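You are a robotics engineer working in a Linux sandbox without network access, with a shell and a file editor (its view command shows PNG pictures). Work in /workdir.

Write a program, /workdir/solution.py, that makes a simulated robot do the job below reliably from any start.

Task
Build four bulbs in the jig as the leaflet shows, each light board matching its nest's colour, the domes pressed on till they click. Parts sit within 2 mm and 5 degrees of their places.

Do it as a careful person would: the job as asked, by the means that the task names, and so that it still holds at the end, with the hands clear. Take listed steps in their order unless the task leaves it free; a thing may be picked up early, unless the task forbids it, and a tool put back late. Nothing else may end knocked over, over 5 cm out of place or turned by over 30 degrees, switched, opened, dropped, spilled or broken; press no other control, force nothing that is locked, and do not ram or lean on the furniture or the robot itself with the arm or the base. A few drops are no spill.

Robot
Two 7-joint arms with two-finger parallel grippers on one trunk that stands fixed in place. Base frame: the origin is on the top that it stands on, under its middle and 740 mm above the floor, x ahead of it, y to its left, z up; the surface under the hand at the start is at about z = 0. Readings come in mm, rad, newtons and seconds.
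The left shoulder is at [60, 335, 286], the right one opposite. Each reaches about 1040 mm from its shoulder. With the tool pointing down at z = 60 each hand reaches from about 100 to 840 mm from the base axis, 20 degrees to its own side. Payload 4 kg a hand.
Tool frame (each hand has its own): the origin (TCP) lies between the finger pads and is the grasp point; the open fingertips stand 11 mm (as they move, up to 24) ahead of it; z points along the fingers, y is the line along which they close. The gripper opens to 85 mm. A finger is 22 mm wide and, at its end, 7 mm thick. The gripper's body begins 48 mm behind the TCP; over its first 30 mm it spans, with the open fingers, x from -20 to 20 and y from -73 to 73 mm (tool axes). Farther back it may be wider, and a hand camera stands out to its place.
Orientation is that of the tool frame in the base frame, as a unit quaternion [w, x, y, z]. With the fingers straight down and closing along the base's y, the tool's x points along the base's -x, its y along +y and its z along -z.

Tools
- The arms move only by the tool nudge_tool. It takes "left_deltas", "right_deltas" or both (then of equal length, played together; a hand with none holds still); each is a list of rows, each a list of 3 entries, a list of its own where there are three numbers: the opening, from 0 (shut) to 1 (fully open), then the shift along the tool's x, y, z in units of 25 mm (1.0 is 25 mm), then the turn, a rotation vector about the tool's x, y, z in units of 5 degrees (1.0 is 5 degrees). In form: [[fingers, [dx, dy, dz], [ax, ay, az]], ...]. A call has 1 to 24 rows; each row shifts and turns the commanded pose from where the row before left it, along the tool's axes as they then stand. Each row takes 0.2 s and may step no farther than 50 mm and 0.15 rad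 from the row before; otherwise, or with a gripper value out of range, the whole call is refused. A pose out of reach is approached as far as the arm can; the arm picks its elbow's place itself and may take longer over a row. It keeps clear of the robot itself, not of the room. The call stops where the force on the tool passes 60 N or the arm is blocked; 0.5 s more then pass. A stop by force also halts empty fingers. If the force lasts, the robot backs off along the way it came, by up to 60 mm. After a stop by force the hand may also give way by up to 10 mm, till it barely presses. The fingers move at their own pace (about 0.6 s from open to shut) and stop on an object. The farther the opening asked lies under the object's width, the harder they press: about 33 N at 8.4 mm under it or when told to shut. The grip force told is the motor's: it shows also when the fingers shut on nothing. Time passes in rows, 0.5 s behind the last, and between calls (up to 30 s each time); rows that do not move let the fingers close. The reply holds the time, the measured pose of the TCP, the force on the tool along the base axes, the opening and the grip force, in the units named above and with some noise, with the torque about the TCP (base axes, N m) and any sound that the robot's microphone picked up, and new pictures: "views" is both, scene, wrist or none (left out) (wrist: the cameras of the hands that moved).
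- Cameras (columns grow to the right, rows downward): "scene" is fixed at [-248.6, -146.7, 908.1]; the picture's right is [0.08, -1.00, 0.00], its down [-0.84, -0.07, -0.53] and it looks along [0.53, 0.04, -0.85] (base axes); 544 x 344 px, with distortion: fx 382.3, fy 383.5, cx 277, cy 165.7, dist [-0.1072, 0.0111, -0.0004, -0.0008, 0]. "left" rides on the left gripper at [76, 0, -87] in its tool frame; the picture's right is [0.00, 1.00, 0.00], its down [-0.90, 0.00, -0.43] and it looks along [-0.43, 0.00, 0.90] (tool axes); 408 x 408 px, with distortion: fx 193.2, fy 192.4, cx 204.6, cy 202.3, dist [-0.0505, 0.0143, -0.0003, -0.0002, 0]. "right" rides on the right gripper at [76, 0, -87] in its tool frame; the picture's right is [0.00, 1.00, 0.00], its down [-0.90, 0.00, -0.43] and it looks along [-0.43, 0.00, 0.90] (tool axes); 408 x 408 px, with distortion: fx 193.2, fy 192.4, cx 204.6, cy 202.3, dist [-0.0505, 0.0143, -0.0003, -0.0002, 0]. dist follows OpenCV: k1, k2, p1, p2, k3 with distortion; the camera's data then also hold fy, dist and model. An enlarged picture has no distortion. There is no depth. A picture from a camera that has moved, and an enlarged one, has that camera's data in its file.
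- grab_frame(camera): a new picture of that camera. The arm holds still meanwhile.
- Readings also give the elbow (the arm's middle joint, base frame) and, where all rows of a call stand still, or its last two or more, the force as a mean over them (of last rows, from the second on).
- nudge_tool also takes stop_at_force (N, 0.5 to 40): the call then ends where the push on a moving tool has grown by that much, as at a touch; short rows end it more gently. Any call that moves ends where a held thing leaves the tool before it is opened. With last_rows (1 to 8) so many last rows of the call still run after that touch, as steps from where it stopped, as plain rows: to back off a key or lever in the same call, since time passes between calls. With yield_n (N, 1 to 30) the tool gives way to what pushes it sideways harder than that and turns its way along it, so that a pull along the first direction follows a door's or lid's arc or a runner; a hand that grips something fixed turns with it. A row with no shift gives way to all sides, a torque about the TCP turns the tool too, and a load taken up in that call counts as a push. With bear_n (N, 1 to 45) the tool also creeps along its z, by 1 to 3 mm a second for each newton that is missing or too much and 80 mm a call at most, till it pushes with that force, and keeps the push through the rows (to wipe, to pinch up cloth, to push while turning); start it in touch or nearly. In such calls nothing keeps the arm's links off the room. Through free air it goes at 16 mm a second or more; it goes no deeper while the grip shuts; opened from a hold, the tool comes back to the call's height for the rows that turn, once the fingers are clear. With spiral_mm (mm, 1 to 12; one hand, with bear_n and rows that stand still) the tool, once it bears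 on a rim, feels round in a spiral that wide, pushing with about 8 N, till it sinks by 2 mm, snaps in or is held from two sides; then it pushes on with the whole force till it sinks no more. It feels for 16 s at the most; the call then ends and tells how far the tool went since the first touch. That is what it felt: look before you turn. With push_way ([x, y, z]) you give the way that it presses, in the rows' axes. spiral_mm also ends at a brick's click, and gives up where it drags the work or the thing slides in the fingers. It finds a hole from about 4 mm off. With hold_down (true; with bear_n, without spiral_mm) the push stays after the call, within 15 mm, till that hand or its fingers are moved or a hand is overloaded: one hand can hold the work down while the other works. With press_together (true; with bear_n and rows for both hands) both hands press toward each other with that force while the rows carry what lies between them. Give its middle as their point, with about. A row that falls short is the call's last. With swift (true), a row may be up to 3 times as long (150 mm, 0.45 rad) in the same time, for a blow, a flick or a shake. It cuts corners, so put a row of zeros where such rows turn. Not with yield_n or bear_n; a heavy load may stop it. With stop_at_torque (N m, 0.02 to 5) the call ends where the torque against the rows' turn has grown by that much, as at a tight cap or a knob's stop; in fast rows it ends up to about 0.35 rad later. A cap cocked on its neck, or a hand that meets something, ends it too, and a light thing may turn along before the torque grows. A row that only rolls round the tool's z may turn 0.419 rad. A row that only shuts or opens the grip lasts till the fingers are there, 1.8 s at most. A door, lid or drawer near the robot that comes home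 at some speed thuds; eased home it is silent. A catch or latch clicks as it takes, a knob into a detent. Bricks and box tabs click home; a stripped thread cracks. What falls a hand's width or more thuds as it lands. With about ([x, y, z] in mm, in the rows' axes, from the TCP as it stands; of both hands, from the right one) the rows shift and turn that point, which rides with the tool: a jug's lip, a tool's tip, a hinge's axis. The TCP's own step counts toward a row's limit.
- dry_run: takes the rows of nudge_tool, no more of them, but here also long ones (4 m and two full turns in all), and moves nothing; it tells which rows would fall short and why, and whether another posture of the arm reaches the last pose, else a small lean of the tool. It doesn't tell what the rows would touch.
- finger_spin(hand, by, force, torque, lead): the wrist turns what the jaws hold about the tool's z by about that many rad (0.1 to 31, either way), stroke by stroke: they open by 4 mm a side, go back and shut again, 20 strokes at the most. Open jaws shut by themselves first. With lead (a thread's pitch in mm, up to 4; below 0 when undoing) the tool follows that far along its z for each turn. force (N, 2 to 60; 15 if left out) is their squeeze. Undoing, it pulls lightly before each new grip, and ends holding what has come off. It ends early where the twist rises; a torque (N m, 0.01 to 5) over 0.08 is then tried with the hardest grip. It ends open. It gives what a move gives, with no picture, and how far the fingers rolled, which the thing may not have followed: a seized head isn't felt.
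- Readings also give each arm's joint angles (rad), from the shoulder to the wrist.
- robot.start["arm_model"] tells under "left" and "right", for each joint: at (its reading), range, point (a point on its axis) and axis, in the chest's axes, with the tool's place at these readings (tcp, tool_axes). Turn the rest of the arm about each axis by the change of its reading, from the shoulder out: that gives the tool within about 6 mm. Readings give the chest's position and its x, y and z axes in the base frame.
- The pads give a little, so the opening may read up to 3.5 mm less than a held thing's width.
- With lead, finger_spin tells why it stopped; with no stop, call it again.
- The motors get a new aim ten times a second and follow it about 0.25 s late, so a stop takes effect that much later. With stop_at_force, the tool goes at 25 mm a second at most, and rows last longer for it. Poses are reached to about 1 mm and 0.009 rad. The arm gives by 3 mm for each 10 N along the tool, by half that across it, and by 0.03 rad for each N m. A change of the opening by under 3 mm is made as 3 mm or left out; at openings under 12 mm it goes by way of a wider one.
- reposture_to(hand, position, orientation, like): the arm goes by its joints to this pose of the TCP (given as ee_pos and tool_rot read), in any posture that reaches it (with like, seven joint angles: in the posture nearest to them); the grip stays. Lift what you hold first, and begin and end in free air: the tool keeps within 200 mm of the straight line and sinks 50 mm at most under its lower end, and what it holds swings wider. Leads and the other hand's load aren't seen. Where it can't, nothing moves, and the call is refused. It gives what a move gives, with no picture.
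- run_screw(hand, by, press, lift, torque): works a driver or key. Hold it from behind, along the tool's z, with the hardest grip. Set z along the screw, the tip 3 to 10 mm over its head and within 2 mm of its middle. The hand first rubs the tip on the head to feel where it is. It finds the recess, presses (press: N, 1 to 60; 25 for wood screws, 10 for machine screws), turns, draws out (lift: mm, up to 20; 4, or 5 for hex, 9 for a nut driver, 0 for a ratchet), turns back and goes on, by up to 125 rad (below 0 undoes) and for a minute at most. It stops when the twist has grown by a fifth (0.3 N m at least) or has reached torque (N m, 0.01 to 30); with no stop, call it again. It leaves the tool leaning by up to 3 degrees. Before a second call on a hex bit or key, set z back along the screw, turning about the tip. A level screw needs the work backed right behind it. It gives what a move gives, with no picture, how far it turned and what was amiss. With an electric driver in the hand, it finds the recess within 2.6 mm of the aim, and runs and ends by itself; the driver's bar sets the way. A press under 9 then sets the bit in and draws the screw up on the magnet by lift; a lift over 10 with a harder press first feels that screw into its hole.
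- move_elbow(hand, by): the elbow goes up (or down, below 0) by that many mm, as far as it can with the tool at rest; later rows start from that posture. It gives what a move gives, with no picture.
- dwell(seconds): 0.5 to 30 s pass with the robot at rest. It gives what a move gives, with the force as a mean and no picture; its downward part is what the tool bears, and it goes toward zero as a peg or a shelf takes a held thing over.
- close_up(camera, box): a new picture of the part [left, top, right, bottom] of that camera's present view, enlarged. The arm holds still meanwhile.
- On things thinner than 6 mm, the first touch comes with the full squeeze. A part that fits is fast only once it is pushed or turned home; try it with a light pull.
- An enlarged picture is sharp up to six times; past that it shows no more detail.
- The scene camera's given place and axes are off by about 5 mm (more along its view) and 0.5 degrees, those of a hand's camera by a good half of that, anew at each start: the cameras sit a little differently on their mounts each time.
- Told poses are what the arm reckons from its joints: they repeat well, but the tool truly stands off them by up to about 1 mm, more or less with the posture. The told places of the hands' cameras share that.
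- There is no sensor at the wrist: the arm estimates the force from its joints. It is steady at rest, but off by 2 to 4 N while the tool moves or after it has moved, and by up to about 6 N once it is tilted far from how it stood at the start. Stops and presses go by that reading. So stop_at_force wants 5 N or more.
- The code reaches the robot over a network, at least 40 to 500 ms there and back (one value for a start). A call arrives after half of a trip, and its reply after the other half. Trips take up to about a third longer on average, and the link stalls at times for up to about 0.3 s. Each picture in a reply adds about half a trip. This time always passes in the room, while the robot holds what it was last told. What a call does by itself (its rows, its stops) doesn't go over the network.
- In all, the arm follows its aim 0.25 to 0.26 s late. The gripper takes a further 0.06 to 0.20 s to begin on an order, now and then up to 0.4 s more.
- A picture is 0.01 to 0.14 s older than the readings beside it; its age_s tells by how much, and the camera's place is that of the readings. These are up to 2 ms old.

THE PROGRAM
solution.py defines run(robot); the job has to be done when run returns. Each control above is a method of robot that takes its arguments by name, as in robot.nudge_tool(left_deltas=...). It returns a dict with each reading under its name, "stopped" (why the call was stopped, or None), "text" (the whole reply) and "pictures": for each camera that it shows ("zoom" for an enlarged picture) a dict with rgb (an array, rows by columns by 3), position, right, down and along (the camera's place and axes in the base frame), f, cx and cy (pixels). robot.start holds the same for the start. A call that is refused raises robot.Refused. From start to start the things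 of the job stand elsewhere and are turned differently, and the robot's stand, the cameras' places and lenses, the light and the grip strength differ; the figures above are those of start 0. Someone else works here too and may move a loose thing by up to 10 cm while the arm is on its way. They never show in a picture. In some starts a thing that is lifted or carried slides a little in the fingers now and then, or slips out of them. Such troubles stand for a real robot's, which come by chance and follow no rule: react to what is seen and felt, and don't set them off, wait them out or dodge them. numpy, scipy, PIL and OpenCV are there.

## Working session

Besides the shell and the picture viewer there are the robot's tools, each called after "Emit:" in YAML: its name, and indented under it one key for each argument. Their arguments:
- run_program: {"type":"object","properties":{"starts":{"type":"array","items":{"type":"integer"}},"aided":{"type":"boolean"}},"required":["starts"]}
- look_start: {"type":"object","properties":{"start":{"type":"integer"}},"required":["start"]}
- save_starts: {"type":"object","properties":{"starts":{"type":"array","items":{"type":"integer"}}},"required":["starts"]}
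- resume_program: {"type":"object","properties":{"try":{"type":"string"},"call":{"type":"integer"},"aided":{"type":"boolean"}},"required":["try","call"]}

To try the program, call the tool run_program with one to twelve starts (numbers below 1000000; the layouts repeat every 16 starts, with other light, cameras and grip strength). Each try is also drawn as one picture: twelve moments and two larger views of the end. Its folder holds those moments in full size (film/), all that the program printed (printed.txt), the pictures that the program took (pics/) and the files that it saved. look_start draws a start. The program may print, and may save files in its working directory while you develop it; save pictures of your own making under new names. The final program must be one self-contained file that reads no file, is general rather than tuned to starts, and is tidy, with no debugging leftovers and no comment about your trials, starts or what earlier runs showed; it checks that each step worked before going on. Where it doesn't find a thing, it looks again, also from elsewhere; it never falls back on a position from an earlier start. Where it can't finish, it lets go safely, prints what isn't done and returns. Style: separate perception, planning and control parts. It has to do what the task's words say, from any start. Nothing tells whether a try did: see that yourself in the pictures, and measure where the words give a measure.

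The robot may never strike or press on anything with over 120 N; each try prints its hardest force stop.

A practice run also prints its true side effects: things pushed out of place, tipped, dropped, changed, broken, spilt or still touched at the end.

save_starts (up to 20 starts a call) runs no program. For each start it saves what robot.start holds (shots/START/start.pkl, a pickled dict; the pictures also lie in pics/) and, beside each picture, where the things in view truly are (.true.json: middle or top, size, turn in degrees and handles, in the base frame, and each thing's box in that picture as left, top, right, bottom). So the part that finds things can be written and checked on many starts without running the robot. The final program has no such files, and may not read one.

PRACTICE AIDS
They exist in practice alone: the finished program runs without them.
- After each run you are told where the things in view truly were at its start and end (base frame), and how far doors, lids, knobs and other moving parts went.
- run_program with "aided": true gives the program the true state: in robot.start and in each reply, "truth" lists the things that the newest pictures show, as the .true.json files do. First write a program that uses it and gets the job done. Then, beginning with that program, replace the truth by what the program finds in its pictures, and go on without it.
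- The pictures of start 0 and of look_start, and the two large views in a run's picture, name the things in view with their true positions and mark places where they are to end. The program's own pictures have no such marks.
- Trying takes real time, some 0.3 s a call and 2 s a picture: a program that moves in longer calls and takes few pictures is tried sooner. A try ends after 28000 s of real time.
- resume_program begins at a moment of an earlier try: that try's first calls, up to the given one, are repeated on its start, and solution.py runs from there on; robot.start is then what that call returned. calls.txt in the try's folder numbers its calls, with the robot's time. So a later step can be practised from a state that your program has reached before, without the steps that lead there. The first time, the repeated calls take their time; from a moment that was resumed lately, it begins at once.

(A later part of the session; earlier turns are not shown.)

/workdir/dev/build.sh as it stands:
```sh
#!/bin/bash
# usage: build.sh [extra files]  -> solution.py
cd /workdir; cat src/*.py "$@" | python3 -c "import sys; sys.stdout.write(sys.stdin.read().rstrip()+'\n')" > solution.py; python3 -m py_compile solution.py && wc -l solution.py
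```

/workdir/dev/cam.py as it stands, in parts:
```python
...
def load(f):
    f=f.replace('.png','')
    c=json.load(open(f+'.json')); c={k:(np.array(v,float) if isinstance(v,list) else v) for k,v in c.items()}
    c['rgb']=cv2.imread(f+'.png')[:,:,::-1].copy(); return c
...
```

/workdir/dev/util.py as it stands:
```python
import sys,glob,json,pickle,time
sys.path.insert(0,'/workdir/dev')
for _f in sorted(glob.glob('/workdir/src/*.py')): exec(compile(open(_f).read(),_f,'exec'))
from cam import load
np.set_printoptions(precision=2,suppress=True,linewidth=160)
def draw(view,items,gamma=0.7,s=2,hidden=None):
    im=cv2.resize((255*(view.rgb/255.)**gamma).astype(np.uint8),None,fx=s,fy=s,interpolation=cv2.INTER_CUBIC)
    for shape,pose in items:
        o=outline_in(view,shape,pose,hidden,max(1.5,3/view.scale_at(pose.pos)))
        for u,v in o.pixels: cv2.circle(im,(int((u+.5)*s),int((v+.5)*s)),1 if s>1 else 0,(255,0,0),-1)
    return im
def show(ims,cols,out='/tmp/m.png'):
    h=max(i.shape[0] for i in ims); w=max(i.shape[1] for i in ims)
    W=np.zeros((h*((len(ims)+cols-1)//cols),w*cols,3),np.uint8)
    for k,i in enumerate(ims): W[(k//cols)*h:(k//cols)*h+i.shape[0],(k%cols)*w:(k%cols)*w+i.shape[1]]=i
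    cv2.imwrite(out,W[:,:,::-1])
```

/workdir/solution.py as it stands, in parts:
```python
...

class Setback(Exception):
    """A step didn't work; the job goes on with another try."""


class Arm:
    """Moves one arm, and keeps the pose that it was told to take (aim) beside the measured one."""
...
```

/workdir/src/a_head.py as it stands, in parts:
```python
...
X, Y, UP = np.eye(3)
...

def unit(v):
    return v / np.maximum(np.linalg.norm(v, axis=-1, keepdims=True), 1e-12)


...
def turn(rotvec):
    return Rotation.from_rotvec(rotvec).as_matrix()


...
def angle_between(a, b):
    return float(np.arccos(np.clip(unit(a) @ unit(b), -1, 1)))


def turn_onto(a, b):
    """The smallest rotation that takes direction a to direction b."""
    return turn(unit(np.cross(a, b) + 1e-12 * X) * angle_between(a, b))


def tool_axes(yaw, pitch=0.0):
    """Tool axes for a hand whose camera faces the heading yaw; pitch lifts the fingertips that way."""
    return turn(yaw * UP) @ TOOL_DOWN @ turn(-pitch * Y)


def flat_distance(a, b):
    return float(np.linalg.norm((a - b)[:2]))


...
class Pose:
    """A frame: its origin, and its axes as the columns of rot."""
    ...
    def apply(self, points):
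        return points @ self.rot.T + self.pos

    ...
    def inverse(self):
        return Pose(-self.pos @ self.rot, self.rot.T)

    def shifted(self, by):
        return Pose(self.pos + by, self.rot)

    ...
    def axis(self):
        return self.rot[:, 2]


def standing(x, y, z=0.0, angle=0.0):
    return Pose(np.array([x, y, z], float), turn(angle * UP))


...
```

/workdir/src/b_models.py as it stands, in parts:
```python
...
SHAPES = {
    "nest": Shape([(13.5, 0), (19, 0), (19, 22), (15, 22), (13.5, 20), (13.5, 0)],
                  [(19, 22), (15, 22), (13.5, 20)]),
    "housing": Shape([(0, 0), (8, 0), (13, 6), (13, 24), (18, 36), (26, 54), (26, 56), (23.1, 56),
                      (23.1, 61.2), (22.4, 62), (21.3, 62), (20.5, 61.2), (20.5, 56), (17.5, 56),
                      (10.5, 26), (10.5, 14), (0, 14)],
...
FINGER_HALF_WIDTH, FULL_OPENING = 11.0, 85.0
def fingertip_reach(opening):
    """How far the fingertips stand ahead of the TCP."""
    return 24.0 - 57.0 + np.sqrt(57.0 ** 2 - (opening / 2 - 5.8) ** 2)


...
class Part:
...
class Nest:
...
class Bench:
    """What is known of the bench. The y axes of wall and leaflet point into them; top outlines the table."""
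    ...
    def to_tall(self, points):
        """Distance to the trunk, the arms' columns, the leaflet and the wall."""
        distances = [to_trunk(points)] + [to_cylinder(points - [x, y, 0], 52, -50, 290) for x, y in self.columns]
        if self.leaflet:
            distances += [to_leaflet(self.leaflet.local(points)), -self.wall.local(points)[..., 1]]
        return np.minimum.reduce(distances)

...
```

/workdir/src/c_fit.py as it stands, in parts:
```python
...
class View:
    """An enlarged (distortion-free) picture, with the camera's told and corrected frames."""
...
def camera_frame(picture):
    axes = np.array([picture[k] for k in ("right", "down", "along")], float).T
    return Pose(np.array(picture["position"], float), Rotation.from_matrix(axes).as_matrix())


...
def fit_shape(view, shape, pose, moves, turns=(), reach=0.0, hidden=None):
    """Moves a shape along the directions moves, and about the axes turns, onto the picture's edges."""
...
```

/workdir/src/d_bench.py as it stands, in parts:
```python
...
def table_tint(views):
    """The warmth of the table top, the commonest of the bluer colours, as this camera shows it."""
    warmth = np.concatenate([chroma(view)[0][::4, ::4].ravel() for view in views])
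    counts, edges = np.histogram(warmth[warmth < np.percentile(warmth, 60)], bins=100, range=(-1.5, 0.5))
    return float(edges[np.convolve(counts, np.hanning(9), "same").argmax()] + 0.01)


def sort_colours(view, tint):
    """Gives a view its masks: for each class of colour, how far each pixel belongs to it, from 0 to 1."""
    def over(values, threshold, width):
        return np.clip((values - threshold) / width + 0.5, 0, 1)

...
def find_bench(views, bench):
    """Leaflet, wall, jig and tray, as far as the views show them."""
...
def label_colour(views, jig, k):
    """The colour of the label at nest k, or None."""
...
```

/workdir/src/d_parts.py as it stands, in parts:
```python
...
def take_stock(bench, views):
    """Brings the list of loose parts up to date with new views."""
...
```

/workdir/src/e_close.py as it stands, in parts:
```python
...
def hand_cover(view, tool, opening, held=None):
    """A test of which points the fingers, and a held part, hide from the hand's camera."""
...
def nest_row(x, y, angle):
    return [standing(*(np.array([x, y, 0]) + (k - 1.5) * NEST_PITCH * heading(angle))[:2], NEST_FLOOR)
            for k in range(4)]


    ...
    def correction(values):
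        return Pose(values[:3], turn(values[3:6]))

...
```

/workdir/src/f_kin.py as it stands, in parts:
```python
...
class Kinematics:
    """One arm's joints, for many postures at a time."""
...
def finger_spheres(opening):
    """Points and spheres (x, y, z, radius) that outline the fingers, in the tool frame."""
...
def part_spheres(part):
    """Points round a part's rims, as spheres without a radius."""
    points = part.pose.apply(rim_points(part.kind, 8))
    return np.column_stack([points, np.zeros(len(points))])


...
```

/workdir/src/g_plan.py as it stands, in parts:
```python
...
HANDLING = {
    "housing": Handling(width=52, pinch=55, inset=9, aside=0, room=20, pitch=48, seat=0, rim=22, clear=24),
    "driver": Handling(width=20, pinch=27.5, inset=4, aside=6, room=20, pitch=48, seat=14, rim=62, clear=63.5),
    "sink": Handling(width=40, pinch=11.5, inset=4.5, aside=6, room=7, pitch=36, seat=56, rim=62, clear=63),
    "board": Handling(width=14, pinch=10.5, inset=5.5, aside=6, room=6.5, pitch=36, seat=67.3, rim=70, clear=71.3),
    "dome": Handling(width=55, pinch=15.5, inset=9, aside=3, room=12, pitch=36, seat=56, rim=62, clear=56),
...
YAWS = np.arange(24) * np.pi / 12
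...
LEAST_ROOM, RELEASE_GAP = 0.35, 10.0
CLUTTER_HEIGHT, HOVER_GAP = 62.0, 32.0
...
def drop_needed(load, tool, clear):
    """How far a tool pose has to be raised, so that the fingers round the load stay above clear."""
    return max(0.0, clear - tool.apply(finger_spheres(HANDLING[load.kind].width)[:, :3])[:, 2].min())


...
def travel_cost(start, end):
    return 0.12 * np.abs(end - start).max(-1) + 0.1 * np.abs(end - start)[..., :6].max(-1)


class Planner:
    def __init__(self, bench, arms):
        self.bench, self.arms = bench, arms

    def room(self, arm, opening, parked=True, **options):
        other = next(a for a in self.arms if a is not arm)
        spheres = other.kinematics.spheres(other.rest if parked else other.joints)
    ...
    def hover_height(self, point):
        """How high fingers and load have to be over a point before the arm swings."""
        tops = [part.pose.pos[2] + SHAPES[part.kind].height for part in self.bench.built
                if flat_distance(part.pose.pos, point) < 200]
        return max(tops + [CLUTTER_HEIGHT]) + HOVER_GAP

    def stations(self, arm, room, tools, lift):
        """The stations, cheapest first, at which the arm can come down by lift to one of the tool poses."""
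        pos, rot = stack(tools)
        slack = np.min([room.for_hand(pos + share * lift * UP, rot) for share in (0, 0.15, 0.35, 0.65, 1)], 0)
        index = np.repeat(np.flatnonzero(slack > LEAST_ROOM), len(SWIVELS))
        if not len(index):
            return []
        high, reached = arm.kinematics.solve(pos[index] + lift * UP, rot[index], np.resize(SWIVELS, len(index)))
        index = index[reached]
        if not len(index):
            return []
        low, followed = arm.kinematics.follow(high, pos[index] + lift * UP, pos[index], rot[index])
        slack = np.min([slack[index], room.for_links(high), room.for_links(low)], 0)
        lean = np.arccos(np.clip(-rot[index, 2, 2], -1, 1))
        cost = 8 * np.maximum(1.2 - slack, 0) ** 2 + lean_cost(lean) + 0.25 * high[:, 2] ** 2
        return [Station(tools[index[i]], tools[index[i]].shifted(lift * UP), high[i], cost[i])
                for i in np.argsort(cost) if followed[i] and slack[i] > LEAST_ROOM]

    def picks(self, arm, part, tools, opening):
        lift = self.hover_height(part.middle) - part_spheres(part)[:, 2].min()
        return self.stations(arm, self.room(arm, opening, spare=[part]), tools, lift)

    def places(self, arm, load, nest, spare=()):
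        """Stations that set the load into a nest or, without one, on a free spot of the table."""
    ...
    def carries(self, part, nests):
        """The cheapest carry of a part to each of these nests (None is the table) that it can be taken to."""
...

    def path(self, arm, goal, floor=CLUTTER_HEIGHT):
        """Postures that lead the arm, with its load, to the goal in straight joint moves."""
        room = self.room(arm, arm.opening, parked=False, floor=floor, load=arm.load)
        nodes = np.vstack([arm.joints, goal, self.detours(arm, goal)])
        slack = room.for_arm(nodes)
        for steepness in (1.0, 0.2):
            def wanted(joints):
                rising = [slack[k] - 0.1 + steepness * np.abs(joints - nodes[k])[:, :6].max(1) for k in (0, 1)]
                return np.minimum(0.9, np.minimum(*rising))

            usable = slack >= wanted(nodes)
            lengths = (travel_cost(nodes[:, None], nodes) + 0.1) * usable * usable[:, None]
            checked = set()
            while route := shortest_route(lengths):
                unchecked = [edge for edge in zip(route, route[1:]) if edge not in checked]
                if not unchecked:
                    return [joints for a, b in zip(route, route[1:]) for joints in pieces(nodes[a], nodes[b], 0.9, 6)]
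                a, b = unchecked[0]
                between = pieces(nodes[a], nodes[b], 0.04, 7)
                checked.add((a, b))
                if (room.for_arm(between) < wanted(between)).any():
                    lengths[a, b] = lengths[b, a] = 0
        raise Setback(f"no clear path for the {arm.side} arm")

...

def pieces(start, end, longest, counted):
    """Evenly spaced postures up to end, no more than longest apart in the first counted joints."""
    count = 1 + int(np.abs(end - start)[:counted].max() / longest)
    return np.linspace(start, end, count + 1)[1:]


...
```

View /workdir/runs/009_start27/film.png

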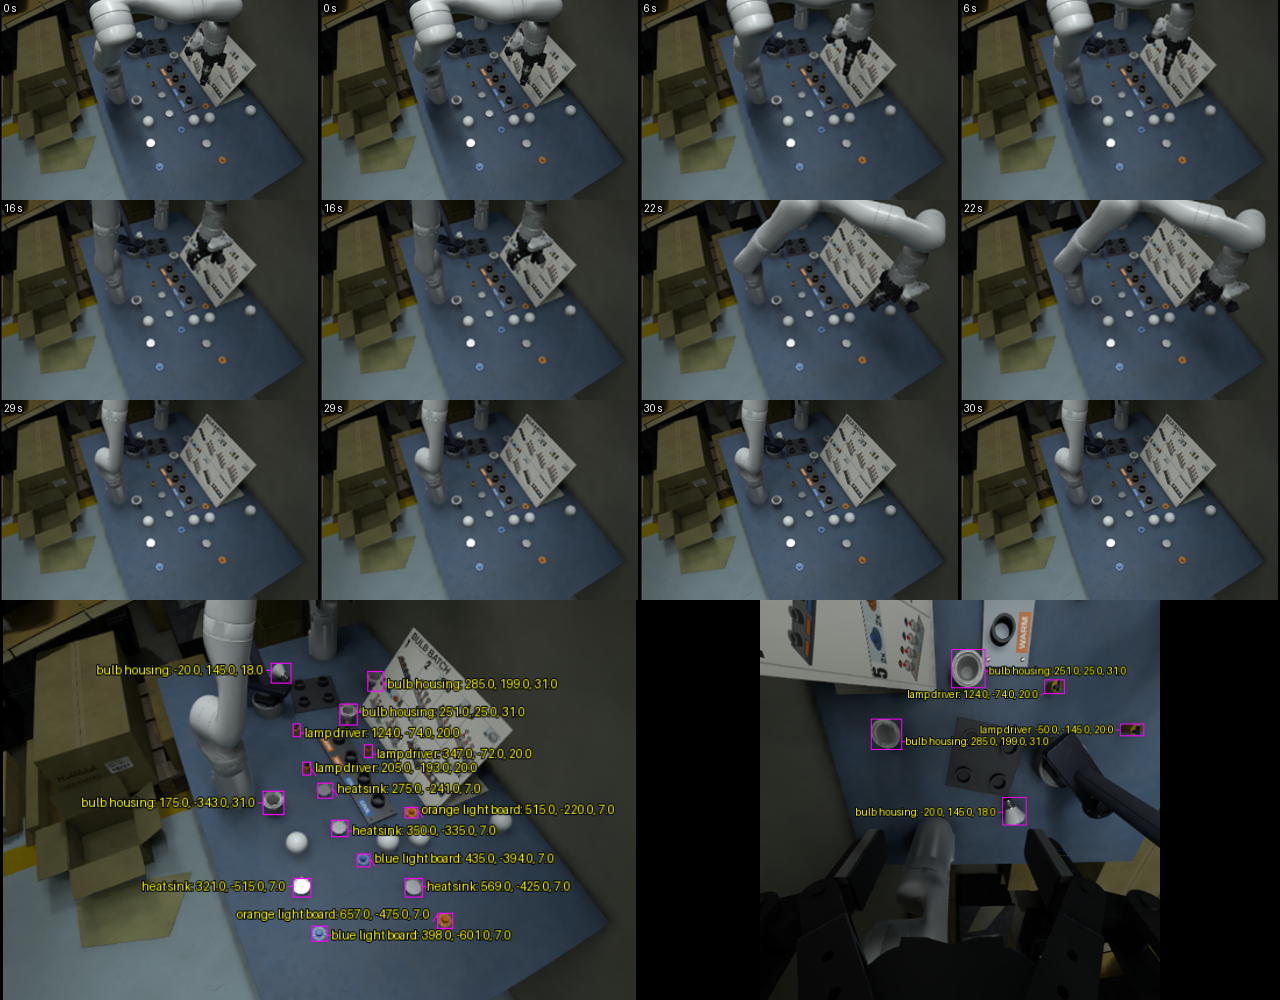

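```bash
cd /workdir && python3 - <<'E'
p='src/g_plan.py'; s=open(p).read()
s=s.replace('''        self.bench, self.arms = bench, arms

''','''        self.bench, self.arms = bench, arms
        self.barred = []

''')
s=s.replace('''        index = index[reached]
''','''        free = np.ones(len(high), bool)
        for barred_arm, joints in self.barred:
            free &= (barred_arm is not arm) | (np.abs(high - joints)[:, :6].max(1) > 0.3)
        index, high = index[reached[free]], high[free]
''')
a=s.index('    def path(')
s=s[:a]+'''    def best_place(self, arm, nest):
        return nearest(arm, self.places(arm, arm.load, nest))

    def best_aside(self, arm, nests):
        """Where to put the load down on the table, so that it can best be taken on to one of the nests."""
        options = []
        for station in self.places(arm, arm.load, None):
            if len(options) < 10 and all(differ(station.tool, other.tool, 20, 0.7) for other in options):
                part = Part(arm.load.kind, station.tool @ arm.load.pose)
                station.cost += min([carry.cost for carry in self.carries(part, nests[:1])], default=20)
                options.append(station)
        return nearest(arm, options)

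    def presses(self, arm, nest, top):
        """Stations at which the shut fingertips stand on a point over a nest."""
        tools = [Pose(top + fingertip_reach(0) * UP, tool_axes(yaw)) for yaw in YAWS]
        room = self.room(arm, 0, spare=nest.holds.values())
        return self.stations(arm, room, tools, self.hover_height(top) - top[2])

    def viewpoints(self, arm, point, distance):
        """Stations from which the hand's camera has a clear sight of a point, from so far."""
        seen_at = arm.mount.apply(distance * unit(np.array([0, -0.2, 1])))
        tools = []
        for yaw, pitch in itertools.product(YAWS, (0, -0.35, 0.35, -0.7, 0.7)):
            tool = Pose(point - tool_axes(yaw, pitch) @ seen_at, tool_axes(yaw, pitch))
            sight = np.linspace(tool.apply(arm.mount.pos), point, 25)
            if (self.bench.to_tall(sight) > np.linspace(20, 0, 25)).all():
                tools.append(tool)
        return self.stations(arm, self.room(arm, FULL_OPENING, floor=CLUTTER_HEIGHT), tools, 0.0) if tools else []

    def parking(self, arm):
        """A posture high above the other arm's work, pointing along the wall."""
        along = self.bench.wall.rot[:, 0]
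        along = along * np.sign(along @ self.bench.jig.pos)
        return np.array([arm.kinematics.sense * np.arctan2(along[1], along[0]), 0, 0, 0.45, 0, 0.6, 0])

'''+s[a:]
s=s.replace('''def pieces(''','''def nearest(arm, stations):
    """The station that is cheapest from where the arm is now."""
    if not stations:
        raise Setback(f"the {arm.side} arm has no room there")
    return min(stations, key=lambda station: station.cost + travel_cost(arm.joints, station.joints))


def pieces(''')
open(p,'w').write(s)

p='src/a_head.py'; s=open(p).read()
s=s.replace('''def standing(''','''def differ(a, b, distance, angle):
    """Whether two poses are farther apart, or more turned, than this."""
    return np.linalg.norm(a.pos - b.pos) > distance or Rotation.from_matrix(a.rot.T @ b.rot).magnitude() > angle


def standing(''')
s=s.replace('''def unit(v):''','''class Setback(Exception):
    """A step didn't work; the job goes on with another try."""


def unit(v):''')
s=s.replace('"""Tool axes for a hand whose camera faces the heading yaw;','"""Tool axes for a hand whose camera looks toward the heading yaw;')
open(p,'w').write(s)
E
cat > src/h_arm.py <<'E'
# ======================================================================================
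# Control: one arm, its gripper and its camera
# ======================================================================================

class Arm:
    """Moves one arm, and keeps the pose that it was told to take (aim) beside the measured one."""
    ROW_SHIFT, ROW_TURN, ROWS = 30.0, 0.1, 24
    TOUCH, SQUEEZE = 8.0, 8.0

    def __init__(self, robot, side, readings):
        self.robot, self.side, self.readings = robot, side, readings
        self.kinematics = Kinematics(robot.start["arm_model"][side], np.array(readings["chest position"], float))
        self.aim = self.pose
        self.opening = FULL_OPENING
        self.lens = robot.start["pictures"][side]
        self.mount = self.pose.inverse() @ camera_frame(self.lens)
        self.correction, self.tint, self.load = None, None, None
        self.rest = self.tucked()

    def reading(self, name):
        return np.array(self.readings[f"{self.side}_{name}"], float)

    @property
    def pose(self):
        return Pose(self.reading("ee_pos"), Rotation.from_quat(np.roll(self.reading("tool_rot"), -1)).as_matrix())

    @property
    def joints(self):
        return self.reading("joint angles")

    @property
    def width(self):
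        return float(self.reading("width"))

    @property
    def held(self):
        """The load where it is now, in the base frame."""
        return self.load and Part(self.load.kind, self.pose @ self.load.pose, self.load.colour)

    def tucked(self):
        """A posture with the upper arm upright and the hand drawn in, toward where it is now."""
        reach = self.pose.pos - self.kinematics.points[0]
        bearing = self.kinematics.sense * np.arctan2(reach[1], reach[0])
        return np.array([bearing, 0, 0, 0.7, 0, 1.85, np.clip(self.joints[6], -1.6, 1.6)])

    def call(self, control, **arguments):
        try:
            reply = getattr(self.robot, control)(**arguments)
        except self.robot.Refused as refusal:
            raise Setback(f"{control} was refused: {refusal}") from refusal
        self.readings.update(reply)
        return reply

    def rows_to(self, targets, step):
        rows, pose = [], self.aim
        for target in targets:
            shift = target.pos - pose.pos
            twist = Rotation.from_matrix(pose.rot.T @ target.rot).as_rotvec()
            count = max(1, int(np.ceil(max(np.linalg.norm(shift) / step, np.linalg.norm(twist) / self.ROW_TURN))))
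            for i in range(count):
                along = shift @ pose.rot @ turn(twist * i / count) / count
                rows.append([self.opening / FULL_OPENING, (along / 25).tolist(),
                             (np.degrees(twist) / count / 5).tolist()])
            pose = target
        return rows

    def glide(self, *targets, step=ROW_SHIFT, **options):
        """Moves the tool in straight lines; returns the last reply."""
        rows = self.rows_to(targets, step)
        for first in range(0, len(rows), self.ROWS):
            reply = self.call("nudge_tool", **{f"{self.side}_deltas": rows[first:first + self.ROWS]}, **options)
            if reply["stopped"]:
                self.aim = self.pose
                break
        else:
            self.aim = targets[-1]
        self.check_load()
        return reply

    def feel_to(self, *targets, step=5.0):
        """Glides until the tool touches something; returns whether it did."""
        return bool(self.glide(*targets, step=step, stop_at_force=self.TOUCH)["stopped"])

    def aim_for(self, pose):
        """The aim that brings the measured pose to this one, with the arm's present lag."""
        now = self.pose
        return Pose(pose.pos + self.aim.pos - now.pos, pose.rot @ now.rot.T @ self.aim.rot)

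    def swing(self, joints, pose=None):
        """Goes by the joints to a posture; pose is the exact tool pose wanted there."""
        pose = pose or self.kinematics.pose(joints)
        reply = self.call("reposture_to", hand=self.side, position=pose.pos.tolist(), like=joints.tolist(),
                          orientation=np.roll(Rotation.from_matrix(pose.rot).as_quat(), 1).tolist())
        arrived = not reply["stopped"] and not differ(self.pose, pose, 6, 0.06)
        self.aim = pose if arrived else self.pose
        self.check_load()
        if not arrived:
            raise Setback(f"the {self.side} arm didn't arrive: {reply['stopped']}")

    def set_opening(self, opening):
        if abs(opening - self.opening) > 0.5:
            self.opening = float(np.clip(opening, 0, FULL_OPENING))
            self.glide(self.aim)

    def grasp(self, part):
        """Shuts the fingers on a part that stands between them."""
        self.set_opening(HANDLING[part.kind].width - self.SQUEEZE)
        self.load = Part(part.kind, self.pose.inverse() @ part.pose, part.colour)
        self.load.pose.pos[1] -= self.load.pose.apply(HANDLING[part.kind].pinch * UP)[1]
        self.check_load()

    def release(self):
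        part, self.load = self.held, None
        self.set_opening(HANDLING[part.kind].width + RELEASE_GAP)
        return part

    def check_load(self):
        """The fingers' opening tells whether the load is still between them."""
        if self.load and not -4.5 < self.width - HANDLING[self.load.kind].width < 2.5:
            part, self.load = self.held, None
            raise Lost(part, f"the {part.kind} isn't in the {self.side} hand: the fingers are at {self.width:.1f} mm")

    def picture(self, box):
        reply = self.call("close_up", camera=self.side, box=[int(round(v)) for v in box])
        view = View(reply["pictures"]["zoom"], self.correction)
        view.cover = hand_cover(view, self.pose, self.width)
        return view if self.tint is None else sort_colours(view, self.tint)

    def look_at(self, point, half):
        """An enlarged picture of what lies within half mm of point."""
        local = (self.pose @ self.mount).local(point)
        size = self.lens["rgb"].shape[0]
        pixel = self.lens["f"] * local[:2] / local[2] + [self.lens["cx"], self.lens["cy"]]
        half = np.clip(self.lens["f"] * half / local[2], size / 12, size / 2)
        pixel = np.clip(pixel, half, size - half)
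        return self.picture([*(pixel - half), *(pixel + half)])


E
python3 - <<'E'
p='/workdir/src/a_head.py'; s=open(p).read()
s=s.replace('''def unit(v):''','''class Lost(Setback):
    """A part isn't where it was thought to be."""

    def __init__(self, part, message):
        super().__init__(message)
        self.part = part


def unit(v):''')
open(p,'w').write(s)
E
cat > src/i_job.py <<'E'
# ======================================================================================
# The job
# ======================================================================================

STEPS = ("housing", "driver", "sink", "board", "dome")
SURVEY_SPOTS, SURVEY_HEIGHT, SURVEY_YAW = ((450, -250), (630, -380), (240, -110), (170, 130)), 330.0, 0.75 * np.pi
FINGER_FREE_BOXES = ((0, 0, 228, 228), (180, 0, 408, 228))
COSTLIEST_CARRY = 7.0


class Job:
    def __init__(self, robot):
        readings = dict(robot.start)
        self.arms = [Arm(robot, side, readings) for side in ("right", "left")]
        self.bench = Bench([arm.kinematics.points[0, :2] for arm in self.arms])
        self.planner = Planner(self.bench, self.arms)

    # ---- getting about

    def park(self, arm, floor=CLUTTER_HEIGHT):
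        if np.abs(arm.joints - arm.rest)[:6].max() > 0.15:
            for joints in self.planner.path(arm, np.append(arm.rest[:6], arm.joints[6]), floor):
                arm.swing(joints)

    def go(self, arm, station, floor=CLUTTER_HEIGHT):
        """Parks the other arm, and swings this one to a station's upper pose."""
        self.park(next(other for other in self.arms if other is not arm), floor)
        try:
            path = self.planner.path(arm, station.joints, floor)
            for joints in path[:-1]:
                arm.swing(joints)
            arm.swing(path[-1], station.hover)
        except Lost:
            raise
        except Setback:
            self.planner.barred.append((arm, station.joints))
            raise

    def rise(self, arm):
        """Lifts the hand straight up, till fingers and load are clear of the things on the table."""
        spheres = np.vstack([finger_spheres(arm.opening)] + ([part_spheres(arm.load)] if arm.load else []))
        lift = self.planner.hover_height(arm.pose.pos) - arm.pose.apply(spheres[:, :3])[:, 2].min()
        if lift > 3:
            arm.glide(arm.aim.shifted(lift * UP), step=15)

    # ---- finding things

    def survey(self):
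        arm, views = self.arms[0], []
        for each in self.arms:
            each.glide(each.aim.shifted(60 * UP))
        for spot in SURVEY_SPOTS:
            tool = Pose(np.array([*spot, SURVEY_HEIGHT]), tool_axes(SURVEY_YAW))
            room = self.planner.room(arm, FULL_OPENING, floor=SURVEY_HEIGHT - 60)
            self.go(arm, min(self.planner.stations(arm, room, [tool], 0.0), key=lambda s: abs(s.joints[2])),
                    SURVEY_HEIGHT - 60)
            views += [arm.picture(box) for box in FINGER_FREE_BOXES]
        arm.tint = table_tint(views)
        find_bench([sort_colours(view, arm.tint) for view in views], self.bench)
        for each in self.arms:
            each.rest = self.planner.parking(each)
        return views

    def calibrate(self, arm):
        """Looks at the nests from several sides, to learn their places and how the camera sits."""
        middle, views, yaws = self.bench.jig.apply(30 * UP), [], []
        for distance in (250, 215, 235):
            stations = [s for s in self.planner.viewpoints(arm, middle, distance)
                        if all(angle_between(s.tool.rot[:, 1], yaw) > 1.2 for yaw in yaws)]
            self.go(arm, nearest(arm, stations))
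            yaws.append(arm.pose.rot[:, 1])
            views.append(arm.look_at(middle, 130))
        along = self.bench.jig.rot[:, 0]
        arm.correction, poses, miss = calibrate(views, nest_row(*middle[:2], np.arctan2(along[1], along[0])))
        note("calib", arm.side, arm.correction.pos, np.degrees(Rotation.from_matrix(arm.correction.rot).as_rotvec()), miss, poses[0].pos, poses[3].pos)
        return views, poses

    def prepare(self):
        right, left = self.arms
        views = self.survey()
        close_views, poses = self.calibrate(right)
        for view in views:
            view.camera = view.told @ right.correction
        find_bench(views, self.bench)
        along = poses[-1].pos - poses[0].pos
        self.bench.jig = standing(*(poses[0].pos + along / 2)[:2], 0, np.arctan2(along[1], along[0]))
        self.bench.nests = [Nest(pose, label_colour(views + close_views, self.bench.jig, k))
                            for k, pose in enumerate(poses)]
        take_stock(self.bench, views)
        note("stock", [n.colour for n in self.bench.nests], *[f"\n   {p.kind} {p.colour or ''} {p.middle} {np.degrees(p.tilt):.0f} {p.score:.2f}" for p in self.bench.parts])
        views, _ = self.calibrate(left)
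        left.tint = table_tint(views + [View(left.lens)])

    def look_round(self, point, distance=330):
        """Takes stock of what lies round a point, with the arm that sees it best."""
        options = [(arm, station) for arm in self.arms for station in self.planner.viewpoints(arm, point, distance)]
        if not options:
            raise Setback("no camera can get a sight of that spot")
        arm, station = min(options, key=lambda option: option[1].cost + travel_cost(option[0].joints, option[1].joints))
        arm.set_opening(FULL_OPENING)
        self.go(arm, station)
        take_stock(self.bench, [arm.look_at(point, distance / 2)])
        note("look round", point, [f"{p.kind} {p.middle} {np.degrees(p.tilt):.0f} {p.score:.2f}" for p in self.bench.parts if flat_distance(p.middle, point) < 200])

    # ---- one part

    def take(self, carry):
        """Looks at the part from above, grasps it where it truly is, and lifts it."""
        arm, planned = carry.arm, carry.part
        arm.set_opening(carry.opening)
        self.go(arm, carry.pick)
        view = arm.look_at(planned.middle, 75)
        take_stock(self.bench, [view])
        part = sighting_of(planned, self.bench.parts)
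        if not part:
            raise Lost(planned, f"the {planned.kind} isn't where it was")
        tool = moved_with(carry.pick.tool, planned, part)
        note("  seen", part.middle - planned.middle, f"score {part.score:.2f}")
        stations = self.planner.picks(arm, part, [tool], carry.opening)
        if differ(tool, carry.pick.tool, 15, 0.3) or not stations or stations[0].cost > carry.pick.cost + 2:
            raise Setback(f"the {part.kind} needs another grip")
        if arm.feel_to(stations[0].hover.shifted(-10 * UP), tool):
            raise Lost(part, f"the fingers met something on the way to the {part.kind}")
        self.bench.parts.remove(part)
        arm.grasp(part)
        note("  grasped", f"width {arm.width:.1f} force {arm.reading('grip_force'):.0f}", "lag", arm.pose.pos - arm.aim.pos)
        self.rise(arm)

    def sight_seat(self, arm, nest):
        """Sees the load and its seat in one picture; returns the tool pose that lets it go there."""
        way, held = HANDLING[arm.load.kind], arm.held
        view = arm.look_at(held.middle - 8 * UP, 50)
        held.pose = fit_held(view, held, arm.pose)
        arm.load.pose = arm.pose.inverse() @ held.pose
        seat = fit_seat(view, nest, hand_cover(view, arm.pose, arm.width, held))
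        upright = turn_onto(held.pose.axis, UP) @ arm.pose.rot
        tool = Pose(seat.pos + way.seat * UP - upright @ arm.load.pose.pos, upright)
        return tool.shifted(drop_needed(arm.load, tool, nest.pose.pos[2] + way.clear) * UP)

    def seat(self, arm, nest):
        """Lowers the load into its seat, and lets it go."""
        kind = arm.load.kind
        way = HANDLING[kind]
        self.go(arm, self.planner.best_place(arm, nest))
        rim = nest.pose.pos[2] + way.rim
        for _ in range(3):
            if arm.feel_to(arm.aim.shifted((rim + 14 - arm.held.pose.pos[2]) * UP)):
                raise Setback(f"the {kind} met something over its nest")
            tool = self.sight_seat(arm, nest)
            base = (tool @ arm.load.pose).pos[2]
            ready = tool.shifted(max(3, rim + 5 - base) * UP)
            arm.feel_to(arm.aim_for(ready))
            off = arm.pose.pos - ready.pos
            f0 = arm.reading("force")
            touched = arm.feel_to(arm.aim_for(ready.shifted(-2.5 * UP)), arm.aim_for(tool.shifted(-0.7 * UP)), step=2.5)
            proud = arm.pose.pos[2] - tool.pos[2]
            note("  down", "off", off, "touched", touched, "end", arm.pose.pos - tool.pos, "F", arm.reading("force") - f0)
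            if proud < 0.4 * (rim - base) + (2 if kind == "dome" else 0):
                break
        else:
            raise Setback(f"the {kind} doesn't go into its seat")
        part = arm.release()
        part.pose = Pose(part.pose.pos * [1, 1, 0] + (nest.pose.pos[2] + way.seat) * UP, np.eye(3))
        nest.holds[kind] = part
        self.rise(arm)
        check_seated(arm.look_at(part.middle, 48), nest, kind)

    def press(self, arm, nest):
        """Presses the dome down with the shut fingertips till it clicks."""
        top = nest.holds["housing"].pose.pos + (HANDLING["dome"].seat + SHAPES["dome"].height) * UP
        arm.set_opening(0)
        station = nearest(arm, self.planner.presses(arm, nest, top))
        self.go(arm, station)
        arm.feel_to(station.tool.shifted(5 * UP))
        free = arm.reading("force")[2]
        for _ in range(16):
            reply = arm.glide(arm.aim.shifted(-2 * UP))
            if reply.get("heard") or reply["stopped"] or arm.reading("force")[2] - free > 36:
                break
        note("  press", reply.get("heard"), arm.reading("force")[2] - free, arm.pose.pos - station.tool.pos)
        self.rise(arm)

    def set_aside(self, arm, nests):
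        station = self.planner.best_aside(arm, nests)
        self.go(arm, station)
        arm.feel_to(station.tool.shifted(8 * UP))
        arm.feel_to(arm.aim_for(station.tool.shifted(-0.5 * UP)), step=2.5)
        self.bench.parts.append(arm.release())
        self.rise(arm)

    # ---- the steps

    def open_nests(self, kind):
        return [nest for nest in self.bench.nests if len(nest.holds) == STEPS.index(kind)]

    def next_carry(self, kind):
        nests = self.open_nests(kind)
        parts = []
        for colour in {nest.colour for nest in nests} if kind == "board" else [None]:
            wanted = [nest for nest in nests if colour in (None, nest.colour)]
            parts += [(p, wanted) for p in self.bench.parts if (p.kind, p.colour) == (kind, colour)][:len(wanted)]
        options = [self.planner.carries(part, wanted) for part, wanted in parts]
        options = [carries for carries in options if carries and carries[0].cost < COSTLIEST_CARRY]
        if options:
            return max(options, key=lambda carries: carries[-1].cost - carries[0].cost - 3 * len(carries))[0]
        for part, _ in parts:
            for carry in self.planner.carries(part, [None]):
                return carry
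        return None

    def step(self, kind):
        for _ in range(12):
            if not self.open_nests(kind):
                return
            try:
                carry = self.next_carry(kind)
                if not carry:
                    note("NO CARRY", kind)
                    return
                arm = carry.arm
                note(kind, carry.part.middle, arm.side, carry.nest and self.bench.nests.index(carry.nest), f"cost {carry.cost:.1f} lean {np.degrees(angle_between(carry.pick.tool.axis, -UP)):.0f}")
                self.take(carry)
                if carry.nest:
                    self.seat(arm, carry.nest)
                    if kind == "dome":
                        self.press(arm, carry.nest)
                else:
                    self.set_aside(arm, self.open_nests(kind))
            except Setback as setback:
                note("SETBACK", setback)
                self.recover(setback)

    def recover(self, setback):
        try:
            for arm in self.arms:
                if not arm.load and arm.opening < arm.width:
                    arm.set_opening(arm.width + 10)
                self.rise(arm)
                if arm.load:
                    self.set_aside(arm, self.open_nests(arm.load.kind))
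            if isinstance(setback, Lost):
                self.look_round(setback.part.middle * [1, 1, 0])
        except Setback as another:
            note("SETBACK in recovery", another)


def run(robot):
    job = Job(robot)
    DEV["job"] = job
    job.prepare()
    for kind in STEPS:
        job.step(kind)
    for arm in job.arms:
        job.park(arm)
    note("end", [list(nest.holds) for nest in job.bench.nests])
E
cat >> src/e_close.py <<'E'
def sighting_of(known, parts):
    """The newest sighting of a part that was known, unless it has moved or fallen over."""
    return next((part for part in parts if part is not known and (part.kind, part.colour) == (known.kind, known.colour)
                 and flat_distance(part.middle, known.middle) < 20
                 and angle_between(part.pose.axis, known.pose.axis) < 0.6), None)


def moved_with(pose, before, after):
    """A pose that keeps its place on a part, when that is found to lie a little differently."""
    rot = turn_onto(before.pose.axis, after.pose.axis)
    return Pose(after.middle + rot @ (pose.pos - before.middle), rot @ pose.rot)


def fit_held(view, part, tool):
    """The pose of a part between the fingers."""
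    shape = SHAPES[part.kind]
    flat = fit_shape(view, shape, part.pose, (X, Y), reach=3, hidden=view.cover)
    free = fit_shape(view, shape, flat.pose, tool.rot.T, [tool.rot[:, 1]], hidden=view.cover)
    note("  held", *[f"{tool.rot.T @ (f.pose.pos - part.pose.pos)} tilt {np.degrees(tool.rot.T @ np.cross(part.pose.axis, f.pose.axis))[1]:.1f} sup {f.support:.2f};" for f in (flat, free)])
    return free.pose if part.kind == "housing" and angle_between(part.pose.axis, tool.axis) < 3.1 else flat.pose


def fit_seat(view, nest, hidden):
    """The pose of the nest's housing, or of the empty nest."""
    kind = "housing" if nest.holds else "nest"
    pose = nest.holds[kind].pose if nest.holds else nest.pose
    fit = fit_shape(view, SHAPES[kind], pose, (X, Y), reach=3, hidden=hidden)
    note("  seat", fit.pose.pos - pose.pos, f"sup {fit.support:.2f} n {len(fit.found.points) if fit.found else 0}")
    return fit.pose if fit.support > 0.35 else pose


def check_seated(view, nest, kind):
    part, shape = nest.holds[kind], SHAPES[kind]
    flat = fit_shape(view, shape, part.pose, (X, Y), reach=3, hidden=view.cover)
    free = fit_shape(view, shape, flat.pose, (X, Y, UP), (X, Y), hidden=view.cover)
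    note("  placed", *[f"{f.pose.pos - nest.pose.pos - HANDLING[kind].seat * UP} tilt {np.degrees(f.pose.axis[:2])} sup {f.support:.2f};" for f in (flat, free)])
    if flat.support > 0.4:
        part.pose = flat.pose


E
cat > dev/z_dev.py <<'E'


DEV = {}
np.set_printoptions(precision=1, suppress=True, linewidth=200)
import time as _time
_T0 = _time.time()


def note(*a):
    job = DEV.get("job")
    line = f"{job.arms[0].readings['clock']:.0f} " + " ".join(str(x) for x in a) if job else ""
    with open("log.txt", "a") as f:
        f.write(line + "\n")
    if job and ("SETBACK" in line or "NO CARRY" in line or a[0] == "end"):
        print(line, f"[real {_time.time() - _T0:.0f}]")
E
echo 'def note(*a): print(*a)' >> dev/util.py
dev/build.sh dev/z_dev.py
```

```text
1786 solution.py
```

Emit:
run_program:
  starts: [34]

```text
start 34: the program ran to its end; ended at 811 s after 416 calls; force stops 0; side effects: none; picture: runs/014_start34/film.png
truly, at the start (base frame, mm): bulb housing middle [380.0, 261.0, 31.0], turned -56.0 degrees; lamp driver middle [246.0, -30.0, 20.0], turned 63.0 degrees; heat sink middle [201.0, -315.0, 7.0], turned -42.0 degrees; orange light board middle [676.0, -371.0, 7.0], turned -169.0 degrees; bulb housing middle [436.0, -88.0, 31.0], turned -114.0 degrees; lamp driver middle [73.0, -51.0, 20.0], turned 162.0 degrees; heat sink middle [245.0, -170.0, 7.0], turned -62.0 degrees; orange light board middle [394.0, -347.0, 7.0], turned -96.0 degrees; bulb housing middle [298.0, 6.0, 31.0], turned -23.0 degrees; lamp driver middle [286.0, -134.0, 20.0], turned -12.0 degrees; heat sink middle [128.0, -217.0, 7.0], turned -150.0 degrees; blue light board middle [738.0, -494.0, 7.0], turned 32.0 degrees; bulb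 housing middle [192.0, 263.0, 31.0], turned -101.0 degrees; lamp driver middle [497.0, -155.0, 20.0], turned 59.0 degrees; heat sink middle [295.0, -290.0, 7.0], turned -107.0 degrees; blue light board middle [651.0, -540.0, 7.0], turned -42.0 degrees
truly, at the end (base frame, mm): bulb housing middle [493.0, -228.0, 41.0], turned -147.0 degrees; lamp driver middle [380.0, -115.0, 44.0], turned 62.0 degrees; orange light board middle [324.0, -58.0, 84.0], turned -124.0 degrees; bulb housing middle [381.0, -115.0, 41.0], turned -113.0 degrees; heat sink middle [324.0, -59.0, 73.0], turned -32.0 degrees; bulb housing middle [324.0, -58.0, 41.0], turned -39.0 degrees; lamp driver middle [437.0, -171.0, 44.0], turned -8.0 degrees; bulb housing middle [437.0, -171.0, 41.0], turned -115.0 degrees; lamp driver middle [494.0, -228.0, 44.0], turned 39.0 degrees; bulb dome middle [381.0, -115.0, 88.0], turned -117.0 degrees; bulb dome middle [493.0, -228.0, 88.0], turned 13.0 degrees; bulb dome middle [437.0, -171.0, 88.0], turned -157.0 degrees; bulb dome middle [324.0, -58.0, 88.0], turned 115.0 degrees
448 SETBACK the sink isn't in the right hand: the fingers are at 32.3 mm [real 558]
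810 end [['housing', 'driver', 'sink', 'board', 'dome'], ['housing', 'driver', 'sink', 'board', 'dome'], ['housing', 'driver', 'sink', 'board', 'dome'], ['housing', 'driver', 'sink', 'board', 'dome']] [real 998]
```

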